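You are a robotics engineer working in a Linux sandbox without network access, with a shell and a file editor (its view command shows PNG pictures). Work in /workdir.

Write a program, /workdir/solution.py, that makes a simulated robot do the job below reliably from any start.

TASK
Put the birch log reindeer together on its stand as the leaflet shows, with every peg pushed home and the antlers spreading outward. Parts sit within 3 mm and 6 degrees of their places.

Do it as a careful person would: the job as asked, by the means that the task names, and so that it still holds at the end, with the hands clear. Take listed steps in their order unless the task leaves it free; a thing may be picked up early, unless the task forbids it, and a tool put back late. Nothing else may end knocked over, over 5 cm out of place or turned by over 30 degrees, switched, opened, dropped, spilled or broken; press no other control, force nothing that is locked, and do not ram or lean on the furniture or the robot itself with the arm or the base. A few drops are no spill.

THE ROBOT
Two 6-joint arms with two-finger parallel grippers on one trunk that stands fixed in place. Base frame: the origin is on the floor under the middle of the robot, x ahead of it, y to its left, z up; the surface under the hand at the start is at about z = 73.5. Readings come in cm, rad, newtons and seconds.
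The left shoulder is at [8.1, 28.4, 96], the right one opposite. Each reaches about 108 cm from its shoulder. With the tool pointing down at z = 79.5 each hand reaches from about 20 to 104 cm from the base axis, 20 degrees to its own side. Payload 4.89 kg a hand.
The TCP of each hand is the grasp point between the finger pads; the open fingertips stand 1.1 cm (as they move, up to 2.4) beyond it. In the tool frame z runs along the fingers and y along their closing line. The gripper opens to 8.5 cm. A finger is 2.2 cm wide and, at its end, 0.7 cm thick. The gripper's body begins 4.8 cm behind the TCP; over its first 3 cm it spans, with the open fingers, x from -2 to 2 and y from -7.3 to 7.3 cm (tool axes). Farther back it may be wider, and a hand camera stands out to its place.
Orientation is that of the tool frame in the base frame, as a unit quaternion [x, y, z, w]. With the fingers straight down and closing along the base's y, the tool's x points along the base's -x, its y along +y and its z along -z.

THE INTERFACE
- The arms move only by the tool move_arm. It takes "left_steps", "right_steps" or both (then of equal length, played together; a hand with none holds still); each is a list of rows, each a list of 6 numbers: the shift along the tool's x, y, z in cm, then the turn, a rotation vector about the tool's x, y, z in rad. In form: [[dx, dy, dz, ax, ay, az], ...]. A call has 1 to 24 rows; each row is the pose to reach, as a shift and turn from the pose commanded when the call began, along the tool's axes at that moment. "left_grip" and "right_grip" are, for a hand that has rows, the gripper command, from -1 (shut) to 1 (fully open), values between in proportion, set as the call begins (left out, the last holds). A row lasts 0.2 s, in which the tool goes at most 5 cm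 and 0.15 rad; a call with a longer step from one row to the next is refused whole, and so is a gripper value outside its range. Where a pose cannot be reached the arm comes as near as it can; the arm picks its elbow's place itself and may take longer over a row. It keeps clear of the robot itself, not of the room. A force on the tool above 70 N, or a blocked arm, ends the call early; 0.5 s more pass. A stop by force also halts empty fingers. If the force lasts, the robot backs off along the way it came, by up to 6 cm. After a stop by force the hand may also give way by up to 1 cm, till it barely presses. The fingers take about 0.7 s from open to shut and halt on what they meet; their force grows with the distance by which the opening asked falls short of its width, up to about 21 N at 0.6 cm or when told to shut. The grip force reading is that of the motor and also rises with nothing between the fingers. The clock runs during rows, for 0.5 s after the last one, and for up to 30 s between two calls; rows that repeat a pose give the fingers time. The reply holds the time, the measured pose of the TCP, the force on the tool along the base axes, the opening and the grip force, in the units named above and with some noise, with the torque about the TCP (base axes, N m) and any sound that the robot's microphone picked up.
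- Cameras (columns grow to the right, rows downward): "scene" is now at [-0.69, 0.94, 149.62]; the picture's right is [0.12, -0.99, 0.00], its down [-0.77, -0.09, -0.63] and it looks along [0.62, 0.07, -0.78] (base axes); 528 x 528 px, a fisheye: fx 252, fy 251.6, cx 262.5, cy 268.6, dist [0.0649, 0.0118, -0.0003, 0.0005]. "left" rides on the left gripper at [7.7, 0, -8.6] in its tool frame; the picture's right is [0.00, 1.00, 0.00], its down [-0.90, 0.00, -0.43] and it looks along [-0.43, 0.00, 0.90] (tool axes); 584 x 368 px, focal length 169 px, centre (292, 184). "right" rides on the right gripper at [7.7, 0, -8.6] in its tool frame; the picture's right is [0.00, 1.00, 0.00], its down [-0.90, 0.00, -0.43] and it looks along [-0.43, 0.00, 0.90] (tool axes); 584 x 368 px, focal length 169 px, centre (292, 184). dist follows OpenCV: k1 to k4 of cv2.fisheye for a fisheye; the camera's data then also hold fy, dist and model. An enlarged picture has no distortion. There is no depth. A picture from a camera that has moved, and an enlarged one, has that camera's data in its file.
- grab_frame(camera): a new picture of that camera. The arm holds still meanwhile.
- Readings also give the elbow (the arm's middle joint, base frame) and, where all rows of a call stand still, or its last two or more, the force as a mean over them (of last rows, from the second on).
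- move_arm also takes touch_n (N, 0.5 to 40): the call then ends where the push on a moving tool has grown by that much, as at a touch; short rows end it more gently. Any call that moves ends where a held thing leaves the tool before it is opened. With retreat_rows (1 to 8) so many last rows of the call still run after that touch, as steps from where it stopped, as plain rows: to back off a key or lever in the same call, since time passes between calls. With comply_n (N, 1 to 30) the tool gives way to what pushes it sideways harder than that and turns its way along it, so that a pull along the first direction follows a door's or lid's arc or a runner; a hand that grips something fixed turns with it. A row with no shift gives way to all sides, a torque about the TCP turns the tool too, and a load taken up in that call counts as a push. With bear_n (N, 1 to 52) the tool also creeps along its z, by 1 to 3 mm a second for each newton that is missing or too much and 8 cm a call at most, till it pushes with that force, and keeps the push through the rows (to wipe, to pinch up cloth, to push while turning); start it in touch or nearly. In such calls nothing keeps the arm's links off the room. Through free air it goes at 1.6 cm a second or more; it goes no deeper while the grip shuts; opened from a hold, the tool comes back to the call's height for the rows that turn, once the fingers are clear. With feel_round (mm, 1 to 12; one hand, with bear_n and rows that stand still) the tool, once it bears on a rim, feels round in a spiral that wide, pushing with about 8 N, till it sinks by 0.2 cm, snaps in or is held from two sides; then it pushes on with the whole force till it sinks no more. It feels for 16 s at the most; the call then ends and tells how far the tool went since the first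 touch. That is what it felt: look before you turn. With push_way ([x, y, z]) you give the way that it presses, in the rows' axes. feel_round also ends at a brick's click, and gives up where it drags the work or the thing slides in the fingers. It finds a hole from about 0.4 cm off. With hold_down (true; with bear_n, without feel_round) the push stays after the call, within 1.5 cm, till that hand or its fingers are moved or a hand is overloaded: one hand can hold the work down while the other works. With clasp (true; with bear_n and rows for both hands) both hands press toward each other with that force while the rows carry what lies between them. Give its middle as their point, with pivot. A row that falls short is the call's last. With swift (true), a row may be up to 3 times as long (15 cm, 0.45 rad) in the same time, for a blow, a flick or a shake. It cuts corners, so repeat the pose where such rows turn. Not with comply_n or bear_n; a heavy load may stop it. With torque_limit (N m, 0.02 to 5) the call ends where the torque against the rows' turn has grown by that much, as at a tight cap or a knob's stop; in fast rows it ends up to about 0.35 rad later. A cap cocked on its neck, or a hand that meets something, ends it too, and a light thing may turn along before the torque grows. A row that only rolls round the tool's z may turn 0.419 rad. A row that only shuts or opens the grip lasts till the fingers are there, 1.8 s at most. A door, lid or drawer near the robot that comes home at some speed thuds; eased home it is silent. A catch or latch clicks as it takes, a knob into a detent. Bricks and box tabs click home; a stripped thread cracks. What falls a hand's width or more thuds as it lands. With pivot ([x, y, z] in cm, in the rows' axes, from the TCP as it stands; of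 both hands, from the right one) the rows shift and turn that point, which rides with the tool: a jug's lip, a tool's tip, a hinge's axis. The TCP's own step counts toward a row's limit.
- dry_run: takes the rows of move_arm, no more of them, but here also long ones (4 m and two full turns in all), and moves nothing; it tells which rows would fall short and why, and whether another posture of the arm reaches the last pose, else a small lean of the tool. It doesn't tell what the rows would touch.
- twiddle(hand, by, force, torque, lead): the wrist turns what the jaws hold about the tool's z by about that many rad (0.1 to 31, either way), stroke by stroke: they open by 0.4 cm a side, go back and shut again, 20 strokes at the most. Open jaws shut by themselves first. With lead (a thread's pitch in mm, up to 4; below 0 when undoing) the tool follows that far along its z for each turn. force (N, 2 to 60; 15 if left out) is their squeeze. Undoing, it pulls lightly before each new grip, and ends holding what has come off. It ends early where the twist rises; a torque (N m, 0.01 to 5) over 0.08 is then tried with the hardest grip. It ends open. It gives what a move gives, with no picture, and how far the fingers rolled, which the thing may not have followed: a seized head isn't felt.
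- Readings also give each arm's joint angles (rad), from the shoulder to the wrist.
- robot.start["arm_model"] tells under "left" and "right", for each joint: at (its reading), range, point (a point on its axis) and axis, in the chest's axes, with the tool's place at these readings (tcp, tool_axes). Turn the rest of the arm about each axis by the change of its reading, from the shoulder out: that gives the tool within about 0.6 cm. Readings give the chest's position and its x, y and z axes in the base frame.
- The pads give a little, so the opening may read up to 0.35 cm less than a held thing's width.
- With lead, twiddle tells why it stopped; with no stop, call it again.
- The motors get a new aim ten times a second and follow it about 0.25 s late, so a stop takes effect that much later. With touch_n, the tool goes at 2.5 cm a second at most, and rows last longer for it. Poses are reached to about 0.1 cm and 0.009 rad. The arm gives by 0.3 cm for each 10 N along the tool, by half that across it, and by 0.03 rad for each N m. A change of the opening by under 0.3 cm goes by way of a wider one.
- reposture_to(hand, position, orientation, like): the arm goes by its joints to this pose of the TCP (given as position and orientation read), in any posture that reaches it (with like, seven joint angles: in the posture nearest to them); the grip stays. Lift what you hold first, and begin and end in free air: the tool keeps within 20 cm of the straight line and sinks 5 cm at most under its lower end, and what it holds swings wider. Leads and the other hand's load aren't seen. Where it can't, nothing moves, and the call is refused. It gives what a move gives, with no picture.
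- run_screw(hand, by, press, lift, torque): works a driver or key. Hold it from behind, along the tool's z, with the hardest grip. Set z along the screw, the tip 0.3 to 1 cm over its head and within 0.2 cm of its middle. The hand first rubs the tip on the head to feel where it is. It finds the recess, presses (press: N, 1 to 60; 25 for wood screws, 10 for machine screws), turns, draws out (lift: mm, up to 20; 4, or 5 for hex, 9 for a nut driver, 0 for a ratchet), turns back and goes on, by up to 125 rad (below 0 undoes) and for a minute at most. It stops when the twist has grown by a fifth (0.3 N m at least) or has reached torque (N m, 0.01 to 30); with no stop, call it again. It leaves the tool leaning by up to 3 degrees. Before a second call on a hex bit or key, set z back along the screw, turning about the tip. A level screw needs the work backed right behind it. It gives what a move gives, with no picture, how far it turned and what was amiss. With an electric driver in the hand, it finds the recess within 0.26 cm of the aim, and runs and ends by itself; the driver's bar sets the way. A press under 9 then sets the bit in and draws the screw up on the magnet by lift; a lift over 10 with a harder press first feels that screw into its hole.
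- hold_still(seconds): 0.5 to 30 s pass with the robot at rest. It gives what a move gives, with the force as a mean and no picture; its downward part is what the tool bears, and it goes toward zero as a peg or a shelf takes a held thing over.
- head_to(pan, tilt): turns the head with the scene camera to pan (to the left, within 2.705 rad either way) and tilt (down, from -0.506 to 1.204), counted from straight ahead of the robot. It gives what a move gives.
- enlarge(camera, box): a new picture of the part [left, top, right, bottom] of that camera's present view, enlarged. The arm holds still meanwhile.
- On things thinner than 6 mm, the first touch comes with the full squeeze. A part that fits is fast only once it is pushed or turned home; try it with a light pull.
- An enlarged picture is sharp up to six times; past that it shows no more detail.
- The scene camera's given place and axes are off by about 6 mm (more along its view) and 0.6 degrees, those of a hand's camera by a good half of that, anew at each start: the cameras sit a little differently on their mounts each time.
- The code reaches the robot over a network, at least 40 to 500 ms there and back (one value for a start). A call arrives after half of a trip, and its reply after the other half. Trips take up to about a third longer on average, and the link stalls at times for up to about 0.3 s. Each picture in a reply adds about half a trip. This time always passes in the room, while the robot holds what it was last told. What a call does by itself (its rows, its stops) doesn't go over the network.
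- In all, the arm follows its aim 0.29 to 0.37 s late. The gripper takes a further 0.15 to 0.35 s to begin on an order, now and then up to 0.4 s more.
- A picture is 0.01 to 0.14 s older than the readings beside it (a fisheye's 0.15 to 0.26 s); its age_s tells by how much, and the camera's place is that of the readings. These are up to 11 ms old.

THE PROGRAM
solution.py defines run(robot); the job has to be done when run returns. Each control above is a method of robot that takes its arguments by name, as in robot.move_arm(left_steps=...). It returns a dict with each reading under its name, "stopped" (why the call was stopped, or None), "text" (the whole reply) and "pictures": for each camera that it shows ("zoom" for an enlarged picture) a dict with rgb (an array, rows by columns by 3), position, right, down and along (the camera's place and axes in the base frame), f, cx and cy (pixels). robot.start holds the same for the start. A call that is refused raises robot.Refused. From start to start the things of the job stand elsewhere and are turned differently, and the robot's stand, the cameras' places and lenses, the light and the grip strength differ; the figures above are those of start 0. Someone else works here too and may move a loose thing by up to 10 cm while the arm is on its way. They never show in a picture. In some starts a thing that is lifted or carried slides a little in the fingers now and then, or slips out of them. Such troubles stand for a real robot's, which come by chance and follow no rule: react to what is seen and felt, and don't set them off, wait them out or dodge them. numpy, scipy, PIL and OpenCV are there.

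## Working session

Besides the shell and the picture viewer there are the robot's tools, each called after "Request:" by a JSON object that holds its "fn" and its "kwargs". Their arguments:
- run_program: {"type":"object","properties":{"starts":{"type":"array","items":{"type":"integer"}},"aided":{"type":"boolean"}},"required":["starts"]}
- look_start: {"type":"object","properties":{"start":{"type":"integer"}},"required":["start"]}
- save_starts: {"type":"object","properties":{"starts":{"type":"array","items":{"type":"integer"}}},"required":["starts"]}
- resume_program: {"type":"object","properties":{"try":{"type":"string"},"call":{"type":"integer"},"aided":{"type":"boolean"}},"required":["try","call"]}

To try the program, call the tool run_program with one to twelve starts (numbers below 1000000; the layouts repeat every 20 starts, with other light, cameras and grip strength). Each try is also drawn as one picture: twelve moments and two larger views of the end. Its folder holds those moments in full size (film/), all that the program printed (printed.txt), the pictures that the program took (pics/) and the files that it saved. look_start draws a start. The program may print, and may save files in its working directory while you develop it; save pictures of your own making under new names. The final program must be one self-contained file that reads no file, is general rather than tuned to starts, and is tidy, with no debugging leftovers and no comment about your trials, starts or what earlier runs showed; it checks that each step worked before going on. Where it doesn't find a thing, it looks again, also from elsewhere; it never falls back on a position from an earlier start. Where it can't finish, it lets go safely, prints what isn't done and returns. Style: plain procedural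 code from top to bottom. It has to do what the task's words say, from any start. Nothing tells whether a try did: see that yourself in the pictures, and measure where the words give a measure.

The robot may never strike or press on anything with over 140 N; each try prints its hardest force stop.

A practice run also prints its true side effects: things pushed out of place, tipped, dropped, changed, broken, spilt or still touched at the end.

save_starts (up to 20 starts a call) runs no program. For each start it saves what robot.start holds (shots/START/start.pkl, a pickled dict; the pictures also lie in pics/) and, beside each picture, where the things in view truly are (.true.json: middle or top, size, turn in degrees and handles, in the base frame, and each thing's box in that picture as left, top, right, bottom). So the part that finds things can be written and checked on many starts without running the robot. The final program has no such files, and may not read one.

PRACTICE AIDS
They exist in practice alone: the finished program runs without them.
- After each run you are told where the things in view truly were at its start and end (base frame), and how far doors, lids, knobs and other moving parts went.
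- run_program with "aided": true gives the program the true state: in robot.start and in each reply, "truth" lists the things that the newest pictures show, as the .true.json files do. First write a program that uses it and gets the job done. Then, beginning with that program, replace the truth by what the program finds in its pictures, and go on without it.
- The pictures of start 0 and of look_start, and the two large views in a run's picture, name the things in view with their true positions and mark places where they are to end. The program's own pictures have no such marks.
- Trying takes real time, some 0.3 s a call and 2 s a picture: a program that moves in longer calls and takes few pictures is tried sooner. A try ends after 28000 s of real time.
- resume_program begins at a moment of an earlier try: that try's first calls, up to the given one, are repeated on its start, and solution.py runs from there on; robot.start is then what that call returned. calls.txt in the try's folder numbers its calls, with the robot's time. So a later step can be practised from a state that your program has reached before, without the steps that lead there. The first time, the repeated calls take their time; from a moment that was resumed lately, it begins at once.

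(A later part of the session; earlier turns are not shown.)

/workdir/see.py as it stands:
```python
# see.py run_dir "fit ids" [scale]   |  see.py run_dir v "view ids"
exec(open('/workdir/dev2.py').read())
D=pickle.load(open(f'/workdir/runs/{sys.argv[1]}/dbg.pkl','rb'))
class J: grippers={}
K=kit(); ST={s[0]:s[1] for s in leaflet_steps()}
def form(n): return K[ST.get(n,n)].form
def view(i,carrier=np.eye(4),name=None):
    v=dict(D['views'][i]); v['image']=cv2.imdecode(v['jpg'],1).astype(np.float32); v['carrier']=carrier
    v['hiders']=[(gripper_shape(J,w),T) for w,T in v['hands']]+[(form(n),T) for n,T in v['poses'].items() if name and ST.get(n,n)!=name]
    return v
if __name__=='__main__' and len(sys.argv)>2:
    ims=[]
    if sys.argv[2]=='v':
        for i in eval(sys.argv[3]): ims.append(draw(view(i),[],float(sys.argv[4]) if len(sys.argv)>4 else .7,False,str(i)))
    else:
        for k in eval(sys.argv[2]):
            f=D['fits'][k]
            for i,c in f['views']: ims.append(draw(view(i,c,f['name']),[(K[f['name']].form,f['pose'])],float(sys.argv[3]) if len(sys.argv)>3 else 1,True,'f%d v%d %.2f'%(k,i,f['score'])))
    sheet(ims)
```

Request:
{"fn": "run_program", "kwargs": {"starts": [40,42,32,33,34,35,36,37,38,39], "aided": true}}

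```text
start 40: the program ran to its end; ended at 1246 s after 709 calls; force stops 0; side effects: none; picture: runs/024_start40/film.png
truly, at the start (base frame, cm): birch leg middle [49.5, -7.5, 79.0], turned -90.0 degrees; birch leg middle [49.5, -12.5, 79.0], turned -90.0 degrees; birch leg middle [49.5, -17.5, 79.0], turned -90.0 degrees; birch leg middle [49.5, -22.5, 79.0], turned -90.0 degrees; birch log body middle [55.7, 41.9, 77.4], turned 66.0 degrees; reindeer neck middle [30.6, -27.6, 76.6], turned 95.0 degrees; birch log head middle [46.3, 27.2, 76.0], turned 121.0 degrees; antler middle [33.4, -15.5, 78.3], turned 90.0 degrees; antler middle [37.7, -20.5, 78.3], turned -90.0 degrees; leaflet middle [67.9, 10.0, 87.7], turned -90.0 degrees; reindeer project board middle [49.3, 10.0, 75.6], turned -90.0 degrees; oval log stand middle [42.6, 10.0, 75.4], turned -90.0 degrees
truly, at the end (base frame, cm): birch leg middle [43.7, 6.0, 79.4], turned -54.0 degrees; birch leg middle [41.4, 14.0, 79.4], turned -80.0 degrees; birch leg middle [41.4, 6.0, 79.4], turned -166.0 degrees; birch log body middle [42.6, 9.7, 85.4], turned -90.0 degrees; reindeer neck middle [42.6, 14.3, 87.8], turned -90.0 degrees; birch log head middle [42.5, 14.8, 90.6], turned -90.0 degrees; antler middle [39.7, 13.2, 94.8], turned 90.0 degrees; antler middle [45.4, 13.3, 94.8], turned -90.0 degrees; reindeer nose middle [42.5, 18.1, 90.3], turned -5.0 degrees
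Setback: the leg 2 has left the fingers.
Setback: the leg 4 has left the fingers.
Setback: the neck has left the fingers.
Setback: the head has left the fingers.
Setback: the nose has left the fingers.
The reindeer is complete.

start 42: the program ran to its end; ended at 2272 s after 1360 calls; force stops 0; side effects: none; picture: runs/024_start42/film.png
truly, at the start (base frame, cm): birch leg middle [54.6, -22.5, 79.0], turned -90.0 degrees; birch leg middle [54.6, -27.5, 79.0], turned -90.0 degrees; birch leg middle [54.6, -32.5, 79.0], turned -90.0 degrees; birch leg middle [54.6, -37.5, 79.0], turned -90.0 degrees; birch log body middle [40.6, 37.0, 77.4], turned 52.0 degrees; reindeer neck middle [44.8, -23.8, 76.6], turned -21.0 degrees; birch log head middle [34.4, -8.9, 76.0], turned -5.0 degrees; antler middle [38.4, -30.5, 78.3], turned 90.0 degrees; antler middle [42.7, -35.5, 78.3], turned -90.0 degrees; reindeer nose middle [40.5, 26.2, 76.7], turned 90.0 degrees; leaflet middle [72.9, -5.0, 87.7], turned -90.0 degrees; oval log stand middle [47.5, -5.0, 75.4], turned -90.0 degrees; reindeer project board middle [54.3, -5.0, 75.6], turned -90.0 degrees; big lime striped ribbon spool middle [84.8, -64.0, 76.8], turned -90.0 degrees
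truly, at the end (base frame, cm): birch leg middle [48.7, -1.0, 79.4], turned -2.0 degrees; birch leg middle [48.7, -9.0, 79.4], turned -31.0 degrees; birch leg middle [46.4, -1.0, 79.4], turned -89.0 degrees; birch leg middle [46.4, -9.0, 79.4], turned -90.0 degrees; birch log body middle [47.5, -5.4, 85.4], turned -90.0 degrees; reindeer neck middle [46.9, -5.6, 88.9], turned 46.0 degrees; birch log head middle [34.4, -8.9, 76.0], turned -5.0 degrees; antler middle [38.4, -30.5, 78.3], turned 90.0 degrees; antler middle [42.7, -35.5, 78.3], turned -90.0 degrees; reindeer nose middle [40.5, 26.2, 76.7], turned 95.0 degrees
Setback: the leg 1 has left the fingers.
Setback: the neck has left the fingers.
Setback: the neck is nowhere to be seen.
Setback: the neck is nowhere to be seen.
Setback: the neck is nowhere to be seen.
Setback: the neck is nowhere to be seen.
Setback: the neck is nowhere to be seen.
Setback: the neck is nowhere to be seen.
Setback: the neck is nowhere to be seen.
Setback: the neck is nowhere to be seen.
Setback: the neck is nowhere to be seen.
Traceback (most recent call last):
  File "solution.py", line 1823, in run
    try: _run(robot)
         ~~~~^^^^^^^
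  File "solution.py", line 1717, in run
    assemble(job)
    ~~~~~~~~^^^^^
  File "solution.py", line 1707, in assemble
    mount(job, next(name for name in job.steps if name not in job.mounted))
    ~~~~~^^^^^^^^^^^^^^^^^^^^^^^^^^^^^^^^^^^^^^^^^^^^^^^^^^^^^^^^^^^^^^^^^^
  File "solution.py", line 1743, in g
    try: r = f(*a, **k)
             ~^^^^^^^^^
  File "solution.py", line 1743, in g
    try: r = f(*a, **k)
             ~^^^^^^^^^
  File "solution.py", line 1653, in mount
    view = close_in_on(job, name)
  File "solution.py", line 1743, in g
    try: r = f(*a, **k)
             ~^^^^^^^^^
  File "solution.py", line 1288, in close_in_on
    for pose in whereabouts(job, name):
                ~~~~~~~~~~~^^^^^^^^^^^
  File "solution.py", line 1256, in whereabouts
    withdraw(job)
    ~~~~~~~~^^^^^
  File "solution.py", line 1743, in g
    try: r = f(*a, **k)
             ~^^^^^^^^^
  File "solution.py", line 904, in withdraw
    park(job, "right")
    ~~~~^^^^^^^^^^^^^^
  File "solution.py", line 1743, in g
    try: r = f(*a, **k)
             ~^^^^^^^^^
  File "solution.py", line 889, in park
    travel(job, hand, place)
    ~~~~~~^^^^^^^^^^^^^^^^^^
  File "solution.py", line 881, in travel
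    take_way(job, hand, poses)
    ~~~~~~~~^^^^^^^^^^^^^^^^^^
  File "solution.py", line 871, in take_way
    stopped = follow(job, hand, poses)
  File "solution.py", line 842, in follow
    stopped = call(job, "move_arm", **{hand + "_steps": rows}, **options)["stopped"]
              ~~~~^^^^^^^^^^^^^^^^^^^^^^^^^^^^^^^^^^^^^^^^^^^^^^^^^^^^^^^
  File "solution.py", line 1747, in g
    if after: after(r, *a, **k)
              ~~~~~^^^^^^^^^^^^
  File "solution.py", line 1752, in _after_call
    if _tm.time() - _D["t0"] > _D.get("cap", 4300): raise RuntimeError("time cap")
                                                    ^^^^^^^^^^^^^^^^^^^^^^^^^^^^^^
RuntimeError: time cap

start 32: the program ran to its end; ended at 2039 s after 1162 calls; force stops 0; side effects: none; picture: runs/024_start32/film.png
truly, at the start (base frame, cm): birch leg middle [54.5, -22.5, 79.0], turned -90.0 degrees; birch leg middle [54.5, -27.5, 79.0], turned -90.0 degrees; birch leg middle [54.5, -32.5, 79.0], turned -90.0 degrees; birch leg middle [54.5, -37.5, 79.0], turned -90.0 degrees; birch log body middle [30.4, 25.2, 77.4], turned -104.0 degrees; reindeer neck middle [42.5, -23.6, 76.6], turned -80.0 degrees; birch log head middle [31.6, 11.9, 76.0], turned 110.0 degrees; antler middle [38.4, -30.5, 78.3], turned 90.0 degrees; antler middle [42.7, -35.5, 78.3], turned -90.0 degrees; reindeer nose middle [40.6, 26.2, 76.7], turned 90.0 degrees; leaflet middle [72.9, -5.0, 87.7], turned -90.0 degrees; oval log stand middle [47.5, -5.0, 75.4], turned -90.0 degrees; reindeer project board middle [54.3, -5.0, 75.6], turned -90.0 degrees; big lime striped ribbon spool middle [84.8, -64.0, 76.8], turned -90.0 degrees
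truly, at the end (base frame, cm): birch leg middle [49.9, -4.2, 77.2], turned -168.0 degrees; birch leg middle [54.5, -27.5, 79.0], turned -90.0 degrees; birch leg middle [54.5, -32.5, 79.0], turned -90.0 degrees; birch leg middle [54.5, -37.5, 79.0], turned -90.0 degrees; birch log body middle [30.4, 25.2, 77.4], turned -104.0 degrees; reindeer neck middle [42.5, -23.6, 76.6], turned -80.0 degrees; birch log head middle [31.6, 11.9, 76.0], turned 110.0 degrees; antler middle [38.4, -30.5, 78.3], turned 90.0 degrees; antler middle [42.7, -35.5, 78.3], turned -90.0 degrees; reindeer nose middle [40.6, 26.2, 76.7], turned 90.0 degrees
Setback: the leg 1 has left the fingers.
Setback: the leg 1 is nowhere to be seen.
Setback: the leg 1 is nowhere to be seen.
Setback: the leg 1 is nowhere to be seen.
Setback: the leg 1 is nowhere to be seen.
Setback: the leg 1 is nowhere to be seen.
Setback: the leg 1 is nowhere to be seen.
Traceback (most recent call last):
  File "solution.py", line 1823, in run
    try: _run(robot)
         ~~~~^^^^^^^
  File "solution.py", line 1717, in run
    assemble(job)
    ~~~~~~~~^^^^^
  File "solution.py", line 1707, in assemble
    mount(job, next(name for name in job.steps if name not in job.mounted))
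    ~~~~~^^^^^^^^^^^^^^^^^^^^^^^^^^^^^^^^^^^^^^^^^^^^^^^^^^^^^^^^^^^^^^^^^^
  File "solution.py", line 1743, in g
    try: r = f(*a, **k)
             ~^^^^^^^^^
  File "solution.py", line 1743, in g
    try: r = f(*a, **k)
             ~^^^^^^^^^
  File "solution.py", line 1653, in mount
    view = close_in_on(job, name)
  File "solution.py", line 1743, in g
    try: r = f(*a, **k)
             ~^^^^^^^^^
  File "solution.py", line 1288, in close_in_on
    for pose in whereabouts(job, name):
                ~~~~~~~~~~~^^^^^^^^^^^
  File "solution.py", line 1257, in whereabouts
    yield from seek_with(job, name, "scene", 5, enough)[:3]
               ~~~~~~~~~^^^^^^^^^^^^^^^^^^^^^^^^^^^^^^^
  File "solution.py", line 1743, in g
    try: r = f(*a, **k)
             ~^^^^^^^^^
  File "solution.py", line 1038, in seek_with
    close = picture(job, camera, point + box(*[(-size - 1, size + 1)] * 2, (-2, 2)))
  File "solution.py", line 1743, in g
    try: r = f(*a, **k)
             ~^^^^^^^^^
  File "solution.py", line 954, in picture
    shot = call(job, "enlarge", camera=camera, box=pixel_box(job, camera, points))["pictures"]["zoom"]
           ~~~~^^^^^^^^^^^^^^^^^^^^^^^^^^^^^^^^^^^^^^^^^^^^^^^^^^^^^^^^^^^^^^^^^^^
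  File "solution.py", line 1747, in g
    if after: after(r, *a, **k)
              ~~~~~^^^^^^^^^^^^
  File "solution.py", line 1752, in _after_call
    if _tm.time() - _D["t0"] > _D.get("cap", 4300): raise RuntimeError("time cap")
                                                    ^^^^^^^^^^^^^^^^^^^^^^^^^^^^^^
RuntimeError: time cap

start 33: the program ran to its end; ended at 951 s after 640 calls; force stops 0; side effects: none; picture: runs/024_start33/film.png
truly, at the start (base frame, cm): birch leg middle [54.5, -12.5, 79.0], turned -90.0 degrees; birch leg middle [54.5, -17.5, 79.0], turned -90.0 degrees; birch leg middle [54.5, -22.5, 79.0], turned -90.0 degrees; birch leg middle [54.5, -27.5, 79.0], turned -90.0 degrees; birch log body middle [33.0, 11.6, 77.4], turned -36.0 degrees; reindeer neck middle [29.1, -13.5, 76.6], turned 32.0 degrees; birch log head middle [53.2, 22.4, 76.0], turned 29.0 degrees; antler middle [38.4, -20.5, 78.3], turned 90.0 degrees; antler middle [42.7, -25.5, 78.3], turned -90.0 degrees; reindeer nose middle [40.6, 36.2, 76.7], turned 90.0 degrees; leaflet middle [72.9, 5.0, 87.7], turned -90.0 degrees; oval log stand middle [47.6, 5.0, 75.4], turned -90.0 degrees; reindeer project board middle [54.3, 5.0, 75.6], turned -90.0 degrees
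truly, at the end (base frame, cm): birch leg middle [48.7, 9.0, 79.4], turned -90.0 degrees; birch leg middle [48.7, 1.0, 79.4], turned -91.0 degrees; birch leg middle [46.4, 9.0, 79.4], turned -90.0 degrees; birch leg middle [46.4, 1.0, 79.4], turned -90.0 degrees; birch log body middle [47.5, 4.6, 85.4], turned -90.0 degrees; reindeer neck middle [47.5, 9.2, 87.8], turned 0.0 degrees; birch log head middle [47.5, 9.7, 90.6], turned -89.0 degrees; antler middle [44.7, 8.1, 94.8], turned 91.0 degrees; antler middle [50.4, 8.1, 94.8], turned -89.0 degrees; reindeer nose middle [47.5, 12.9, 90.3], turned -173.0 degrees
Setback: the body has left the fingers.
Setback: the neck has left the fingers.
Setback: the head has left the fingers.
Setback: the nose has left the fingers.
The reindeer is complete.

start 34: the program ran to its end; ended at 953 s after 635 calls; force stops 0; side effects: none; picture: runs/024_start34/film.png
truly, at the start (base frame, cm): birch leg middle [49.5, -17.5, 79.0], turned -90.0 degrees; birch leg middle [49.5, -22.5, 79.0], turned -90.0 degrees; birch leg middle [49.5, -27.5, 79.0], turned -90.0 degrees; birch leg middle [49.5, -32.5, 79.0], turned -90.0 degrees; birch log body middle [50.9, 33.1, 77.4], turned -31.0 degrees; reindeer neck middle [51.5, 6.6, 76.6], turned -90.0 degrees; birch log head middle [53.1, 13.3, 76.0], turned 168.0 degrees; antler middle [33.4, -25.5, 78.3], turned 90.0 degrees; antler middle [37.7, -30.5, 78.3], turned -90.0 degrees; leaflet middle [67.9, 0.0, 87.7], turned -90.0 degrees; big lime striped ribbon spool middle [79.8, -59.0, 76.8], turned -90.0 degrees
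truly, at the end (base frame, cm): birch leg middle [43.7, 4.0, 79.4], turned -90.0 degrees; birch leg middle [43.7, -4.0, 79.4], turned -90.0 degrees; birch leg middle [41.4, 4.0, 79.4], turned -89.0 degrees; birch leg middle [41.4, -4.0, 79.4], turned -90.0 degrees; birch log body middle [42.5, -0.4, 85.4], turned -90.0 degrees; reindeer neck middle [50.7, 6.4, 76.6], turned -80.0 degrees; birch log head middle [53.1, 13.3, 76.0], turned 168.0 degrees; antler middle [33.4, -25.5, 78.3], turned 90.0 degrees; antler middle [37.7, -30.5, 78.3], turned -90.0 degrees; reindeer nose middle [35.6, 31.2, 76.7], turned 93.0 degrees
Setback: the body has left the fingers.
Setback: the neck has left the fingers.
Setback: the fingers did not get round the neck: it has moved.
Setback: the fingers did not get round the neck: it has moved.
Setback: the fingers did not get round the neck: it has moved.
Setback: the fingers did not get round the neck: it has moved.
Setback: the fingers did not get round the neck: it has moved.
Setback: the fingers did not get round the neck: it has moved.
Setback: the fingers did not get round the neck: it has moved.
Setback: the fingers did not get round the neck: it has moved.
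Setback: the fingers did not get round the neck: it has moved.
Setback: the fingers did not get round the neck: it has moved.
Setback: the fingers did not get round the neck: it has moved.
Setback: the fingers did not get round the neck: it has moved.
Setback: the fingers did not get round the neck: it has moved.
Setback: the fingers did not get round the neck: it has moved.
Stopping: the work does not get any further.
Not done: neck, head, first antler, second antler, nose.

start 35: the program ran to its end; ended at 2114 s after 1083 calls; force stops 0; side effects: none; picture: runs/024_start35/film.png
truly, at the start (base frame, cm): birch leg middle [49.5, -22.5, 79.0], turned -90.0 degrees; birch leg middle [49.5, -27.5, 79.0], turned -90.0 degrees; birch leg middle [49.5, -32.5, 79.0], turned -90.0 degrees; birch leg middle [49.5, -37.5, 79.0], turned -90.0 degrees; birch log body middle [45.2, 21.5, 77.4], turned 126.0 degrees; reindeer neck middle [43.9, -20.2, 76.6], turned 54.0 degrees; birch log head middle [28.2, 9.1, 76.0], turned 166.0 degrees; antler middle [33.4, -30.5, 78.3], turned 90.0 degrees; antler middle [37.7, -35.5, 78.3], turned -90.0 degrees; reindeer nose middle [35.6, 26.2, 76.7], turned 90.0 degrees; leaflet middle [67.9, -5.0, 87.7], turned -90.0 degrees; reindeer project board middle [49.3, -5.0, 75.6], turned -90.0 degrees; oval log stand middle [42.5, -5.0, 75.4], turned -90.0 degrees
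truly, at the end (base frame, cm): birch leg middle [44.3, -0.4, 79.8], turned -100.0 degrees; birch leg middle [45.7, 16.0, 78.5], turned -102.0 degrees; birch leg middle [41.4, -1.0, 79.4], turned -88.0 degrees; birch leg middle [41.4, -8.9, 79.4], turned -99.0 degrees; birch log body middle [54.0, 0.0, 76.5], turned -75.0 degrees; reindeer neck middle [43.9, -20.2, 76.6], turned 54.0 degrees; birch log head middle [28.2, 9.1, 76.0], turned 166.0 degrees; antler middle [33.4, -30.5, 78.3], turned 90.0 degrees; antler middle [37.7, -35.5, 78.3], turned -90.0 degrees; reindeer nose middle [35.6, 26.2, 76.7], turned 111.0 degrees; oval log stand middle [42.6, -4.9, 75.4], turned -90.0 degrees; reindeer project board middle [49.3, -5.0, 75.6], turned -90.0 degrees
Setback: the body has left the fingers.
The leg 2 is no longer home.
Setback: the leg 2 is nowhere to be seen.
Setback: the leg 2 is nowhere to be seen.
Setback: the leg 2 is nowhere to be seen.
Setback: the leg 2 is nowhere to be seen.
Traceback (most recent call last):
  File "solution.py", line 1823, in run
    try: _run(robot)
         ~~~~^^^^^^^
  File "solution.py", line 1717, in run
    assemble(job)
    ~~~~~~~~^^^^^
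  File "solution.py", line 1707, in assemble
    mount(job, next(name for name in job.steps if name not in job.mounted))
    ~~~~~^^^^^^^^^^^^^^^^^^^^^^^^^^^^^^^^^^^^^^^^^^^^^^^^^^^^^^^^^^^^^^^^^^
  File "solution.py", line 1743, in g
    try: r = f(*a, **k)
             ~^^^^^^^^^
  File "solution.py", line 1743, in g
    try: r = f(*a, **k)
             ~^^^^^^^^^
  File "solution.py", line 1653, in mount
    view = close_in_on(job, name)
  File "solution.py", line 1743, in g
    try: r = f(*a, **k)
             ~^^^^^^^^^
  File "solution.py", line 1288, in close_in_on
    for pose in whereabouts(job, name):
                ~~~~~~~~~~~^^^^^^^^^^^
  File "solution.py", line 1261, in whereabouts
    if look_down_on(job, nearer_hand(point), point, 26.0):
       ~~~~~~~~~~~~^^^^^^^^^^^^^^^^^^^^^^^^^^^^^^^^^^^^^^
  File "solution.py", line 1743, in g
    try: r = f(*a, **k)
             ~^^^^^^^^^
  File "solution.py", line 1070, in look_down_on
    return go_to_best(job, hand, offers, things(job))
  File "solution.py", line 1053, in go_to_best
    poses = find_way(job, hand, pose)
  File "solution.py", line 831, in find_way
    if near and onward is None or robot_agrees(job, hand, poses + ([] if onward is None else [onward])):
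                                  ~~~~~~~~~~~~^^^^^^^^^^^^^^^^^^^^^^^^^^^^^^^^^^^^^^^^^^^^^^^^^^^^^^^^^
  File "solution.py", line 797, in robot_agrees
    return "fall short" not in call(job, "dry_run", **{hand + "_steps": np.array(rows[1:]).tolist()})["text"]
                               ~~~~^^^^^^^^^^^^^^^^^^^^^^^^^^^^^^^^^^^^^^^^^^^^^^^^^^^^^^^^^^^^^^^^^^
  File "solution.py", line 1747, in g
    if after: after(r, *a, **k)
              ~~~~~^^^^^^^^^^^^
  File "solution.py", line 1752, in _after_call
    if _tm.time() - _D["t0"] > _D.get("cap", 4300): raise RuntimeError("time cap")
                                                    ^^^^^^^^^^^^^^^^^^^^^^^^^^^^^^
RuntimeError: time cap

start 36: the program ran to its end; ended at 931 s after 597 calls; force stops 0; side effects: none; picture: runs/024_start36/film.png
truly, at the start (base frame, cm): birch leg middle [54.5, -12.5, 79.0], turned -90.0 degrees; birch leg middle [54.5, -17.5, 79.0], turned -90.0 degrees; birch leg middle [54.5, -22.5, 79.0], turned -90.0 degrees; birch leg middle [54.5, -27.5, 79.0], turned -90.0 degrees; birch log body middle [49.6, 28.8, 77.4], turned -172.0 degrees; reindeer neck middle [30.1, 5.2, 76.6], turned -148.0 degrees; birch log head middle [29.5, 25.4, 76.0], turned -106.0 degrees; antler middle [38.4, -20.5, 78.3], turned 90.0 degrees; antler middle [42.7, -25.5, 78.3], turned -90.0 degrees; reindeer nose middle [40.6, 36.2, 76.7], turned 90.0 degrees; leaflet middle [72.9, 5.0, 87.7], turned -90.0 degrees; reindeer project board middle [54.3, 5.0, 75.6], turned -90.0 degrees; oval log stand middle [47.6, 5.0, 75.4], turned -90.0 degrees
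truly, at the end (base frame, cm): birch leg middle [48.7, 9.0, 79.4], turned -89.0 degrees; birch leg middle [48.7, 1.0, 79.4], turned -90.0 degrees; birch leg middle [46.3, 9.0, 79.4], turned -88.0 degrees; birch leg middle [46.4, 1.0, 79.4], turned -89.0 degrees; birch log body middle [47.5, 4.6, 85.4], turned -90.0 degrees; reindeer neck middle [47.5, 9.3, 87.8], turned -89.0 degrees; birch log head middle [47.5, 9.8, 90.6], turned -89.0 degrees; antler middle [44.7, 8.2, 94.8], turned 91.0 degrees; antler middle [50.4, 8.2, 94.8], turned -89.0 degrees; reindeer nose middle [47.4, 13.0, 90.3], turned 132.0 degrees
Setback: the neck has left the fingers.
The reindeer is complete.

start 37: the program ran to its end; ended at 1008 s after 563 calls; force stops 0; side effects: none; picture: runs/024_start37/film.png
truly, at the start (base frame, cm): birch leg middle [49.5, -7.5, 79.0], turned -90.0 degrees; birch leg middle [49.5, -12.5, 79.0], turned -90.0 degrees; birch leg middle [49.5, -17.5, 79.0], turned -90.0 degrees; birch leg middle [49.5, -22.5, 79.0], turned -90.0 degrees; birch log body middle [44.1, 23.8, 77.4], turned -178.0 degrees; reindeer neck middle [46.6, -28.0, 76.6], turned -121.0 degrees; birch log head middle [31.5, 28.7, 76.0], turned 30.0 degrees; antler middle [33.4, -15.5, 78.3], turned 90.0 degrees; antler middle [37.7, -20.5, 78.3], turned -90.0 degrees; reindeer nose middle [35.6, 41.2, 76.7], turned 90.0 degrees; leaflet middle [67.9, 10.0, 87.7], turned -90.0 degrees; reindeer project board middle [49.3, 10.0, 75.6], turned -90.0 degrees; oval log stand middle [42.6, 10.0, 75.4], turned -90.0 degrees
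truly, at the end (base frame, cm): birch leg middle [43.7, 14.0, 79.4], turned -90.0 degrees; birch leg middle [43.7, 6.0, 79.4], turned -90.0 degrees; birch leg middle [41.4, 14.0, 79.4], turned -91.0 degrees; birch leg middle [41.4, 6.0, 79.4], turned -90.0 degrees; birch log body middle [42.6, 9.6, 85.4], turned -89.0 degrees; reindeer neck middle [42.5, 14.3, 87.8], turned 1.0 degrees; birch log head middle [42.5, 14.8, 90.6], turned -89.0 degrees; antler middle [39.7, 13.1, 94.8], turned 91.0 degrees; antler middle [45.4, 13.2, 94.8], turned -89.0 degrees; reindeer nose middle [42.4, 18.0, 90.3], turned 94.0 degrees
Setback: the head has left the fingers.
Setback: the first antler has left the fingers.
The reindeer is complete.

start 38: the program ran to its end; ended at 980 s after 654 calls; force stops 0; side effects: none; picture: runs/024_start38/film.png
truly, at the start (base frame, cm): birch leg middle [54.5, -22.5, 79.0], turned -90.0 degrees; birch leg middle [54.5, -27.5, 79.0], turned -90.0 degrees; birch leg middle [54.5, -32.5, 79.0], turned -90.0 degrees; birch leg middle [54.5, -37.5, 79.0], turned -90.0 degrees; birch log body middle [52.4, 15.0, 77.4], turned -40.0 degrees; reindeer neck middle [37.7, 0.0, 76.6], turned 172.0 degrees; birch log head middle [42.6, 34.6, 76.0], turned 31.0 degrees; antler middle [38.4, -30.5, 78.3], turned 90.0 degrees; antler middle [42.7, -35.5, 78.3], turned -90.0 degrees; reindeer nose middle [40.6, 26.2, 76.7], turned 90.0 degrees; leaflet middle [72.9, -5.0, 87.7], turned -90.0 degrees; oval log stand middle [47.5, -5.0, 75.4], turned -90.0 degrees; reindeer project board middle [54.3, -5.0, 75.6], turned -90.0 degrees; big lime striped ribbon spool middle [84.8, -64.0, 76.8], turned -90.0 degrees
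truly, at the end (base frame, cm): birch leg middle [48.6, -1.0, 79.4], turned -89.0 degrees; birch leg middle [48.7, -9.0, 79.4], turned 11.0 degrees; birch leg middle [46.2, -1.0, 79.4], turned -90.0 degrees; birch leg middle [46.4, -9.0, 79.4], turned -87.0 degrees; birch log body middle [47.5, -5.4, 85.4], turned -89.0 degrees; reindeer neck middle [47.4, -0.7, 87.8], turned -176.0 degrees; birch log head middle [47.4, -0.2, 90.6], turned -84.0 degrees; antler middle [44.7, -2.1, 94.8], turned 96.0 degrees; antler middle [50.4, -1.5, 94.8], turned -84.0 degrees; reindeer nose middle [47.1, 3.0, 90.3], turned -174.0 degrees
Setback: the leg 2 has left the fingers.
Setback: the body has left the fingers.
Setback: the head has left the fingers.
Setback: the nose has left the fingers.
The reindeer is complete.

start 39: the program ran to its end; ended at 942 s after 317 calls; force stops 0; side effects: none; picture: runs/024_start39/film.png
truly, at the start (base frame, cm): birch leg middle [49.5, -17.5, 79.0], turned -90.0 degrees; birch leg middle [49.5, -22.5, 79.0], turned -90.0 degrees; birch leg middle [49.5, -27.5, 79.0], turned -90.0 degrees; birch leg middle [49.5, -32.5, 79.0], turned -90.0 degrees; birch log body middle [49.4, 30.6, 77.4], turned 31.0 degrees; reindeer neck middle [54.6, 8.2, 76.6], turned 96.0 degrees; birch log head middle [27.8, 19.3, 76.0], turned -9.0 degrees; antler middle [33.4, -25.5, 78.3], turned 90.0 degrees; antler middle [37.7, -30.5, 78.3], turned -90.0 degrees; reindeer nose middle [35.6, 31.2, 76.7], turned 90.0 degrees; leaflet middle [67.9, 0.0, 87.7], turned -90.0 degrees; reindeer project board middle [49.3, 0.0, 75.6], turned -90.0 degrees; oval log stand middle [42.5, 0.0, 75.4], turned -90.0 degrees; big lime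 striped ribbon spool middle [79.8, -59.0, 76.8], turned -90.0 degrees
truly, at the end (base frame, cm): birch leg middle [57.2, -5.2, 75.2], turned 180.0 degrees; birch leg middle [49.5, -22.5, 79.0], turned -90.0 degrees; birch leg middle [49.5, -27.5, 79.0], turned -90.0 degrees; birch leg middle [49.5, -32.5, 79.0], turned -90.0 degrees; birch log body middle [49.4, 30.6, 77.4], turned 31.0 degrees; reindeer neck middle [54.6, 8.2, 76.6], turned 96.0 degrees; birch log head middle [27.8, 19.3, 76.0], turned -9.0 degrees; antler middle [33.4, -25.5, 78.3], turned 90.0 degrees; antler middle [37.7, -30.5, 78.3], turned -90.0 degrees; reindeer nose middle [35.6, 31.2, 76.7], turned 90.0 degrees
Setback: the leg 1 has left the fingers.
Setback: there is no way to take the leg 1.
Setback: there is no way to take the leg 1.
Setback: there is no way to take the leg 1.
Setback: there is no way to take the leg 1.
Setback: there is no way to take the leg 1.
Setback: there is no way to take the leg 1.
Setback: there is no way to take the leg 1.
Setback: there is no way to take the leg 1.
Setback: there is no way to take the leg 1.
Setback: there is no way to take the leg 1.
Setback: there is no way to take the leg 1.
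Setback: there is no way to take the leg 1.
Setback: there is no way to take the leg 1.
Setback: there is no way to take the leg 1.
Stopping: the work does not get any further.
Not done: leg 1, leg 2, leg 3, leg 4, body, neck, head, first antler, second antler, nose.
```

```bash
cd /workdir; cat t14.py; python t14.py 024_start38 | cut -c1-200 | tail -40; ./lg 024_start38 "mount nose" | grep -v "watch\|look_down\|close_in" | cut -d' ' -f4- | cut -c1-150 | head -70
```

```text
import pickle,glob,sys,numpy as np
np.set_printoptions(precision=2,suppress=True,linewidth=200)
for r in sys.argv[1:]:
    D=pickle.load(open('runs/'+r+'/dbg.pkl','rb'))
    out=[];prev=None
    for v in D['views']:
        T={t['name'].split()[-1]:t for t in v['truth'] or []}
        if 'head' in T and T['head']['centre'][2]>89 and T['head']['centre'][2]<91.2:
            h=T['head']; n=T.get('nose'); na=sum(t['name']=='antler' and t['centre'][2]>94 and t['centre'][2]<95.1 for t in v['truth'])
            s=f"{h['centre']} y{h['yaw']:.0f} t{h['tilt']} a{na}"+(f" N{n['centre']} t{n['tilt']}" if n and n['centre'][2]>89 else '')
            if s!=prev and v['cam']=='right': out.append(f"v{v['id']} "+s); prev=s
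    print(r);print('\n'.join(out))
024_start38
v123 [47.5, -0.2, 90.6] y-89 t0 a0
v131 [47.5, -0.2, 90.6] y-89 t1 a1
v134 [47.5, -0.2, 90.6] y-89 t0 a1
v140 [47.5, -0.2, 90.6] y-89 t0 a2
v157 [47.5, -0.2, 90.6] y-89 t0 a2 N[47.4, 6.7, 90.6] t90
v159 [47.5, -0.2, 90.6] y-89 t0 a2 N[47.4, 5.8, 90.4] t89
v161 [47.5, -0.2, 90.6] y-89 t0 a2 N[47.4, 4.1, 90.5] t90
v163 [47.5, -0.2, 90.6] y-90 t0 a2 N[47.4, 3.5, 90.4] t90
v165 [47.5, -0.4, 90.6] y-90 t2 a2 N[47.4, 2.8, 90.5] t90
v167 [47.4, -0.2, 90.6] y-84 t0 a2 N[47.1, 3.0, 90.3] t94
#541 mount nose
#547 fit142 nose [144] 0.89 [40.52 26.13 76.78 -68.8 -69.93 -68.53] d [-0.01 0.02 -0. -0.26 -0.04 0.86]
#550 plan nose left w1.80 open 4.0 lean 0 0 cost 0.9
#550 pick nose
#552 fit143 nose [144, 145] 0.87 [40.56 26.1 76.71 -68.9 -71.19 -67.64] d [0.04 -0.02 -0.07 -1.03 -0.22 0.74]
#552 fit144 nose [145] 0.85 [40.56 26.1 76.71 -68.94 -71.17 -67.68] d [0. -0. -0. -0. -0. -0.05]
#555 fit145 nose [144, 146] 0.87 [40.56 26.11 76.72 -68.5 -71.52 -67.33] d [0. 0.01 0. -0.03 -0.09 0.51]
#555 fit146 nose [146] 0.86 [40.56 26.11 76.72 -68.5 -71.52 -67.33] d [-0. 0. 0. 0. 0. 0.]
#558 push_home head
#560 FORCED DROP nose 8 12
#562 !! carry_to the nose has left the fingers
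#562 recover
#562 withdraw
#564 seek_with nose scene
#566 fit147 nose [148] 0.69 [49.88 22.75 75.02 65.45 -35.52 2.52] d [0.7 0.76 -0.23 0. 0. 0.]
#566 inspect
#573 fit148 head [149, 150] 0.74 [47.46 -0.14 88.96 0.25 0.18 -89.48] d [0.07 0.04 -0. 0.35 -0.03 -0.23]
#573 fit149 antler [149, 150] 0.72 [46.84 -1.77 92.26 7.06 -1.1 -179.17] d [-0.01 0. 0.01 -0.6 -4.51 -0.06]
#573 sits second antler True [0.01 -0. 0.01 0.66 4.5 -0.06] plan [-0.05 -0.02 -0. 0.66 4.5 -0.06]
#580 fit150 head [151, 152] 0.78 [47.46 -0.12 88.96 0.23 0.1 -89.35] d [0.08 0.06 -0. 0.29 -0.07 -0.1]
#580 fit151 antler [151, 152] 0.68 [48.13 -1.73 92.27 -1.24 4.36 0.54] d [0.03 0.01 0.02 -1.19 4.37 -0.21]
#580 sits first antler True [0.03 0.01 0.02 -1.14 4.38 -0.21] plan [0.1 0.05 0.01 -1.14 4.38 -0.21]
#580 mount nose
#586 fit152 nose [153] 0.89 [49.74 22.66 74.99 66.78 -34.57 4.84] d [0.12 0.43 -0.19 0. 0. 0.]
#589 plan nose left w1.80 open 4.0 lean 15 0 cost 2.1
#589 pick nose
#591 fit153 nose [153, 154] 0.87 [49.72 22.67 75.06 66.58 -34.45 4.15] d [-0.02 0.01 0.07 -0.03 0.46 -0.5]
#591 fit154 nose [154] 0.89 [49.73 22.68 75.06 66.51 -34.58 3.96] d [0. 0.01 -0. 0. -0. -0.23]
#594 fit155 nose [153, 155] 0.82 [49.73 22.67 75.05 67.08 -34.28 4.51] d [0. 0. -0.01 0.35 -0.09 0.49]
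#594 fit156 nose [155] 0.79 [49.73 22.69 75.05 67.06 -34.3 4.48] d [0. 0.01 -0. 0. 0. -0.04]
#596 push_home head
#603 fit157 nose [156, 157] 0.78 [47.35 6.57 90.54 -35.22 -111.08 -112.66] d [0.15 -0.08 -0.09 0.27 -0.35 5.55]
#603 fit158 head [156, 157] 0.84 [47.46 -0.15 88.94 -0.17 -0.08 -89.71] d [0.07 0.03 -0.02 -0.09 0.06 -0.46]
#607 fit159 nose [158, 159] 0.77 [47.38 5.72 90.44 -28.96 -109.88 -110.19] d [0.01 -0. -0. 0.27 0.37 0.21]
#607 fit160 head [158, 159] 0.81 [47.44 -0.14 88.95 -0.04 -0.03 -89.78] d [0.05 0.04 -0.01 0.03 0.01 -0.53]
#615 fit161 nose [160, 161] 0.82 [47.43 3.94 90.45 -28.42 -110.19 -109.06] d [-0. 0.01 -0. 0.22 -0.07 -0.33]
#615 fit162 head [160, 161] 0.85 [47.46 -0.16 88.95 0.33 0.41 -89.7] d [0.07 0.02 -0.01 0.55 0.07 -0.45]
#619 fit163 head [162, 163] 0.88 [47.48 -0.16 88.92 -0.11 0.12 -89.77] d [0.09 0.02 -0.03 0.08 0.16 -0.51]
#623 fit164 head [164, 165] 0.87 [47.45 -0.35 88.97 1.19 0.92 -90.46] d [0.06 -0.17 0.01 1.41 -0.15 -1.21]
#623 let_go
#628 fit165 head [166, 167] 0.77 [47.37 -0.23 88.96 -0.59 -0.09 -84.5] d [-0.02 -0.05 -0. -0.37 0.34 4.75]
#628 fit166 nose [166, 167] 0.75 [47.06 2.87 90.33 -68.78 -69.7 -68.7] d [-0.02 0.01 -0.06 -0. -0. 0.]
#628 sits nose True [-0.06 -0.02 0.01 0. -0. 0.] plan [-0.08 -0.29 -0.04 0. -0. 0.]
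#628 inspect
#635 fit167 head [168, 169] 0.76 [47.39 -0.22 88.96 -0.21 -0.33 -84.28] d [-0. -0.04 -0. -0.27 -0.07 4.97]
#635 fit168 nose [168, 169] 0.71 [47.08 2.88 90.34 -68.78 -69.7 -68.7] d [0. 0. -0.06 -0. -0. -0.]
#635 sits nose True [-0.06 0. 0. -0. -0. -0.] plan [-0.08 -0.27 -0.04 -0. -0. -0.]
#642 fit169 head [170, 171] 0.75 [47.37 -0.2 88.96 -0.17 -0.06 -84.4] d [-0.02 -0.02 -0. -0.07 0.09 4.85]
#642 fit170 antler [170, 171] 0.70 [46.91 -1.86 92.27 6.49 0.37 -174.59] d [-0.01 -0. 0.01 0.34 -4.24 4.55]
#642 sits second antler True [0.01 0. 0.01 -0.29 4.25 4.54] plan [-0.12 0.07 0.01 -0.29 4.25 4.54]
#650 fit171 head [172, 173] 0.80 [47.4 -0.2 88.96 0.04 -0.06 -84.12] d [0.01 -0.02 -0. 0.06 -0.06 5.13]
#650 fit172 antler [172, 173] 0.75 [48.2 -1.73 92.28 -0.15 4.24 6.03] d [0.02 0.01 0.02 -0.11 4.25 5.28]
#650 sits first antler True [0.02 0.01 0.02 -0.05 4.25 5.28] plan [0.17 0.04 0.02 -0.05 4.25 5.28]
#650 withdraw
#654 end
```

```bash
cd /workdir; awk '{n=substr($3,2)+0; if(n>=607&&n<=626) print}' runs/024_start38/log.txt | grep move | sed 's/  */ /g' | cut -c1-170; python see.py 024_start38 v "[160,161,162,163,164,165,166,167]" 0.72
```

```text
 909.9 1955 #608 move left 5 {'touch_n': 3} [ 47.4 5.98 92.16 0.13 -0.5 -83.19] F [-0.1, 0.5, 0.1] w 1.79 
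 910.9 1957 #609 move left 1 {'touch_n': 3} [ 47.39 5.86 92.18 0.5 -0.13 -83.68] F [0.3, 0.2, 0.3] w 1.79 
 911.8 1958 #610 move left 1 {'touch_n': 3} [ 47.21 6.05 92.14 0.5 -1. -83.51] F [1.3, -0.8, 0.4] w 1.79 
 912.7 1959 #611 move left 1 {'touch_n': 3} [ 47.42 5.94 92.26 0.13 -0.5 -83.19] F [0.5, -0.4, -0.4] w 1.79 
 914.6 1963 #612 move left 6 {'touch_n': 2.0} [ 47.33 5.27 92.23 0.13 -0.5 -83.1 ] F [-0.9, -0.6, -0.1] w 1.79 
 921.5 1994 #616 move left 6 {'touch_n': 2.0} [ 47.36 4.72 92.19 0.13 -0.5 -83.1 ] F [0.3, 0.0, 0.3] w 1.79 
 927.7 2012 #620 move left 6 {'touch_n': 2.0} [ 47.37 4.01 92.3 0.13 -0.5 -83.19] F [-0.9, 0.2, -0.3] w 1.79 
 934.1 2043 #624 move left 1 {'left_grip': -0.43529411764705883} [ 47.37 4.01 92.29 0.13 -0.5 -83.19] F [0.0, 1.0, 0.1] w 2.38 
 937.2 2052 #625 move left 9 {'touch_n': 5} [ 47.29 4.04 97.63 0.13 -0.5 -83.1 ] F [-0.1, 0.5, 0.1] w 2.38 
```

View /workdir/pics/a.png

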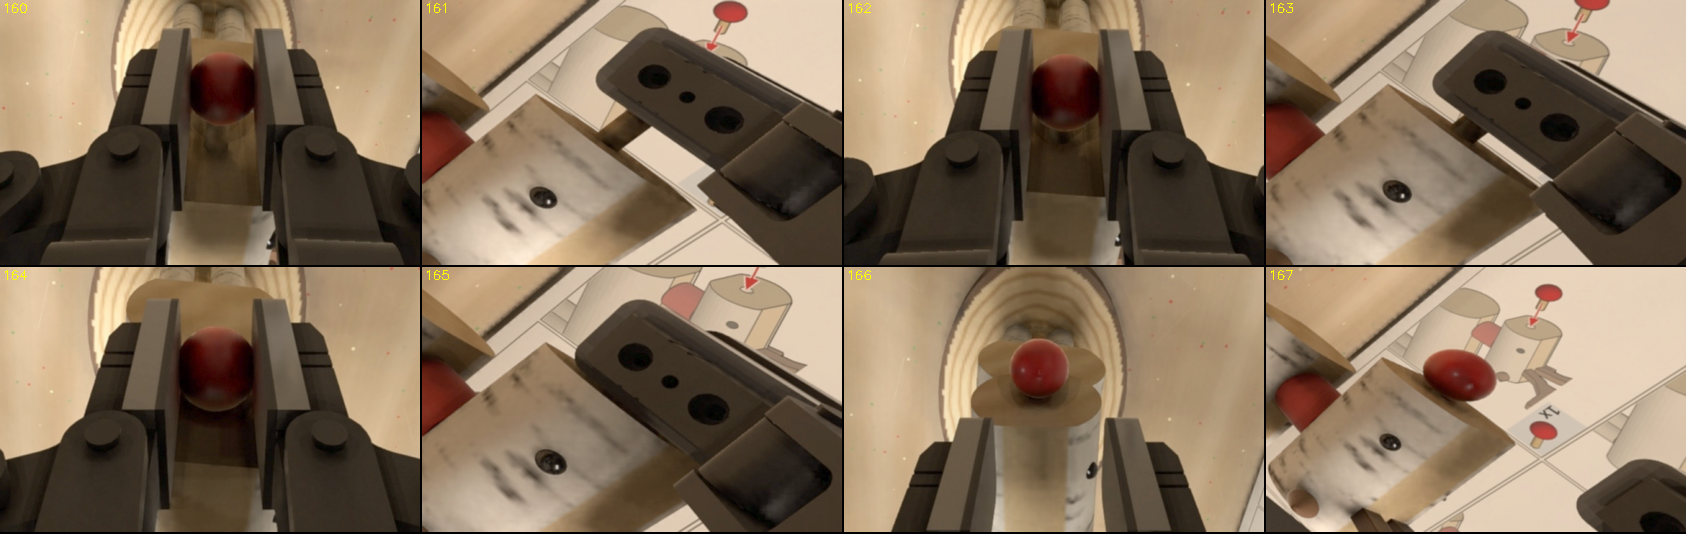

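```bash
cd /workdir; ./lg 024_start34 "FORCED DROP neck" all | grep -v "watch\|park\|close_in\|withdraw\|recover" | sed 's/ F \[[^]]*\]//' | cut -d' ' -f4- | cut -c1-150 | sed -n '1,75p'
```

```text
#335 FORCED DROP neck 8 28
#336 move left 5 {'left_grip': np.float64(-0.17647058823529416)} [48.99 5.83 93. 0.51 -0.38 -87.24] w 3.51 ['heard: thud']
#337 move left 1 {'left_grip': -1.0} [48.99 5.83 93. 0.51 -0.38 -87.24] w 0.0 
#337 !! carry_to the neck has left the fingers
#339 move left 13 {} [45.92 39.96 108.98 -0.11 0. -0.23] w 0.0 
#339 seek_with neck scene
#340 seek_with head scene
#342 fit86 head [90] 0.82 [53.14 13.31 74.37 -0. -0. 167.47] d [-1.57 0.79 -1.7 0. 0. 0.]
#342 inspect
#344 move left 10 {} [32.8 20.95 92.36 -0. 0.12 20.04] w 0.0 
#346 move right 9 {} [40.4 -23.03 92.47 0.11 0.11 -0.11] w 3.27 
#349 fit87 body [91, 92] 0.72 [42.55 -0.07 82.35 0.19 -0.1 -89.95] d [0.07 0.01 -0.02 -0.08 0.06 0.01]
#349 sits body True [-0.01 0.07 -0.02 -0.06 -0.08 0.01] plan [-0.01 0.07 -0.02 -0.06 -0.08 0.01]
#349 mount neck
#351 move right 9 {} [46.1 -39.88 109.11 0. 0. 0.] w 3.27 
#351 look_down_on left neck
#353 move left 7 {} [43.61 4.55 98.82 0.12 0.12 20.04] w 0.0 
#355 fit88 neck [93] 0.22 [42.81 4.66 86.63 0.05 -1.21 -89.83] d [0.28 0.43 0. -0.88 -0.56 0.12]
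#355 fit89 neck [93] 0.22 [42.81 4.67 86.63 0.08 -1.26 -89.84] d [0.28 0.44 0. -0.9 -0.61 0.11]
#357 move left 13 {} [45.83 39.97 108.97 -0. -0.46 0.34] w 0.0 
#357 seek_with neck scene
#358 look_down_on left
#360 move left 12 {} [33.44 10.03 100.47 -0.11 0.23 0.34] w 0.0 
#360 seek_with neck left
#363 fit90 neck [96] 0.24 [73.96 -48.93 74.46 1.29 0.02 50.69] d [0.05 0.65 -2.17 0. 0. 0.]
#363 look_down_on left
#365 move left 7 {} [51.66 10.09 100.32 -0.11 0.34 0.34] w 0.0 
#365 seek_with neck left
#368 fit91 neck [98] 0.71 [50.76 6.36 75.41 -0.03 -0.09 99.62] d [0.41 -0.28 -1.21 0. 0. 0.]
#368 look_down_on left neck
#370 move left 5 {} [51.73 6.28 87.61 0.11 -0.11 0.23] w 0.0 
#372 fit92 neck [99] 0.77 [50.72 6.37 75.38 0.01 0.16 99.76] d [-0.04 0.01 -1.23 0. 0. 0.]
#373 fit93 head [100] 0.82 [53.09 13.32 74.37 -0. -0. 167.58] d [-0.05 0.01 0. 0. -0. 0.11]
#374 move left 1 {'left_grip': 0.05882352941176472} [51.72 6.29 87.62 0.11 -0.23 0.23] w 4.5 
#376 move left 2 {} [50.75 6.41 83.58 0.23 0. 9.64] w 4.5 
#376 plan neck left w2.30 open 4.5 lean 0 0 cost 0.5
#376 pick neck
#378 fit94 neck [99, 101] 0.78 [50.72 6.36 75.39 0.18 0.3 100.] d [-0. -0.01 0.01 0. 0.2 0.24]
#378 fit95 neck [101] 0.83 [50.73 6.35 75.39 0.18 0.3 100.01] d [0.01 -0.01 -0. 0. -0. 0.01]
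#379 move left 8 {'touch_n': 5} [50.75 6.29 78.54 -0.23 0.57 10.1] w 4.5 
#381 fit96 neck [99, 102] 0.77 [50.72 6.37 75.38 0.02 0.17 99.75] d [0. 0.01 -0.01 -0.01 -0.19 -0.26]
#381 fit97 neck [102] 0.00 [50.72 6.37 75.38 0.02 0.17 99.75] d [0. 0. 0. 0. 0. 0.]
#382 move left 8 {} [50.78 6.37 83.58 -0.23 0.57 10.1] w 4.5 
#382 !! pick the fingers did not get round the neck: it has moved
#383 move left 6 {'touch_n': 10} [50.86 6.36 87.56 -0.23 0.57 10.1] w 4.5 
#385 move left 14 {} [45.88 39.97 109. 0.23 -0.34 -0.11] w 4.5 
#385 seek_with neck scene
#386 seek_with head scene
#388 fit98 head [105] 0.82 [53.14 13.31 74.37 -0. -0. 167.49] d [-1.57 0.79 -1.7 0. 0. 0.]
#388 mount neck
#388 look_down_on left neck
#390 move left 14 {} [51.65 6.4 87.71 -0.23 0. -0.] w 4.5 
#392 fit99 neck [106] 0.77 [50.72 6.35 75.38 -0.14 -0.05 -80.03] d [-0.01 -0.01 -1.2 0. 0. 0.]
#393 fit100 head [107] 0.81 [53.08 13.3 74.37 -0. -0. 167.59] d [-0.06 -0. 0. 0. -0. 0.1]
#395 move left 2 {} [50.73 6.33 83.55 0.23 0.11 9.87] w 4.5 
#395 plan neck left w2.30 open 4.5 lean 0 0 cost 0.5
#395 pick neck
#397 fit101 neck [106, 108] 0.79 [50.72 6.36 75.39 -0.18 0.11 -80.] d [-0. 0. 0.01 0.06 0.13 0.03]
#397 fit102 neck [108] 0.83 [50.72 6.36 75.39 -0.18 0.11 -79.97] d [0.01 0. -0. 0. -0. 0.03]
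#398 move left 8 {'touch_n': 5} [50.76 6.37 78.63 0.11 0.11 9.76] w 4.5 
#400 fit103 neck [106, 109] 0.77 [50.72 6.35 75.39 -0.13 -0.04 -80.13] d [0. -0. -0. -0.06 -0.13 -0.13]
#400 fit104 neck [109] 0.00 [50.72 6.35 75.39 -0.13 -0.04 -80.13] d [0. 0. 0. 0. 0. 0.]
#401 move left 8 {} [50.76 6.35 83.54 0.11 0.11 9.76] w 4.5 
#401 !! pick the fingers did not get round the neck: it has moved
#402 move left 6 {'touch_n': 10} [50.76 6.34 87.63 0.11 0.11 9.76] w 4.5 
#404 move left 14 {} [45.81 40.12 108.83 -0.23 0.23 0.23] w 4.5 
#404 seek_with neck scene
#405 seek_with head scene
#407 fit105 head [112] 0.82 [53.14 13.31 74.37 -0. -0. 167.46] d [-1.57 0.79 -1.7 0. 0. 0.]
#407 mount neck
#407 look_down_on left neck
#409 move left 14 {} [51.83 6.31 87.64 -0.11 0.11 0.34] w 4.5 
#411 fit106 neck [113] 0.77 [50.74 6.36 75.39 0.02 0.16 99.22] d [0.02 0. -1.19 0. 0. 0.]
#412 fit107 head [114] 0.81 [53.11 13.31 74.37 -0. -0. 167.57] d [-0.03 -0. 0. 0. -0. 0.11]
#414 move left 2 {} [50.73 6.43 83.56 -0. -0.23 9.18] w 4.5 
```

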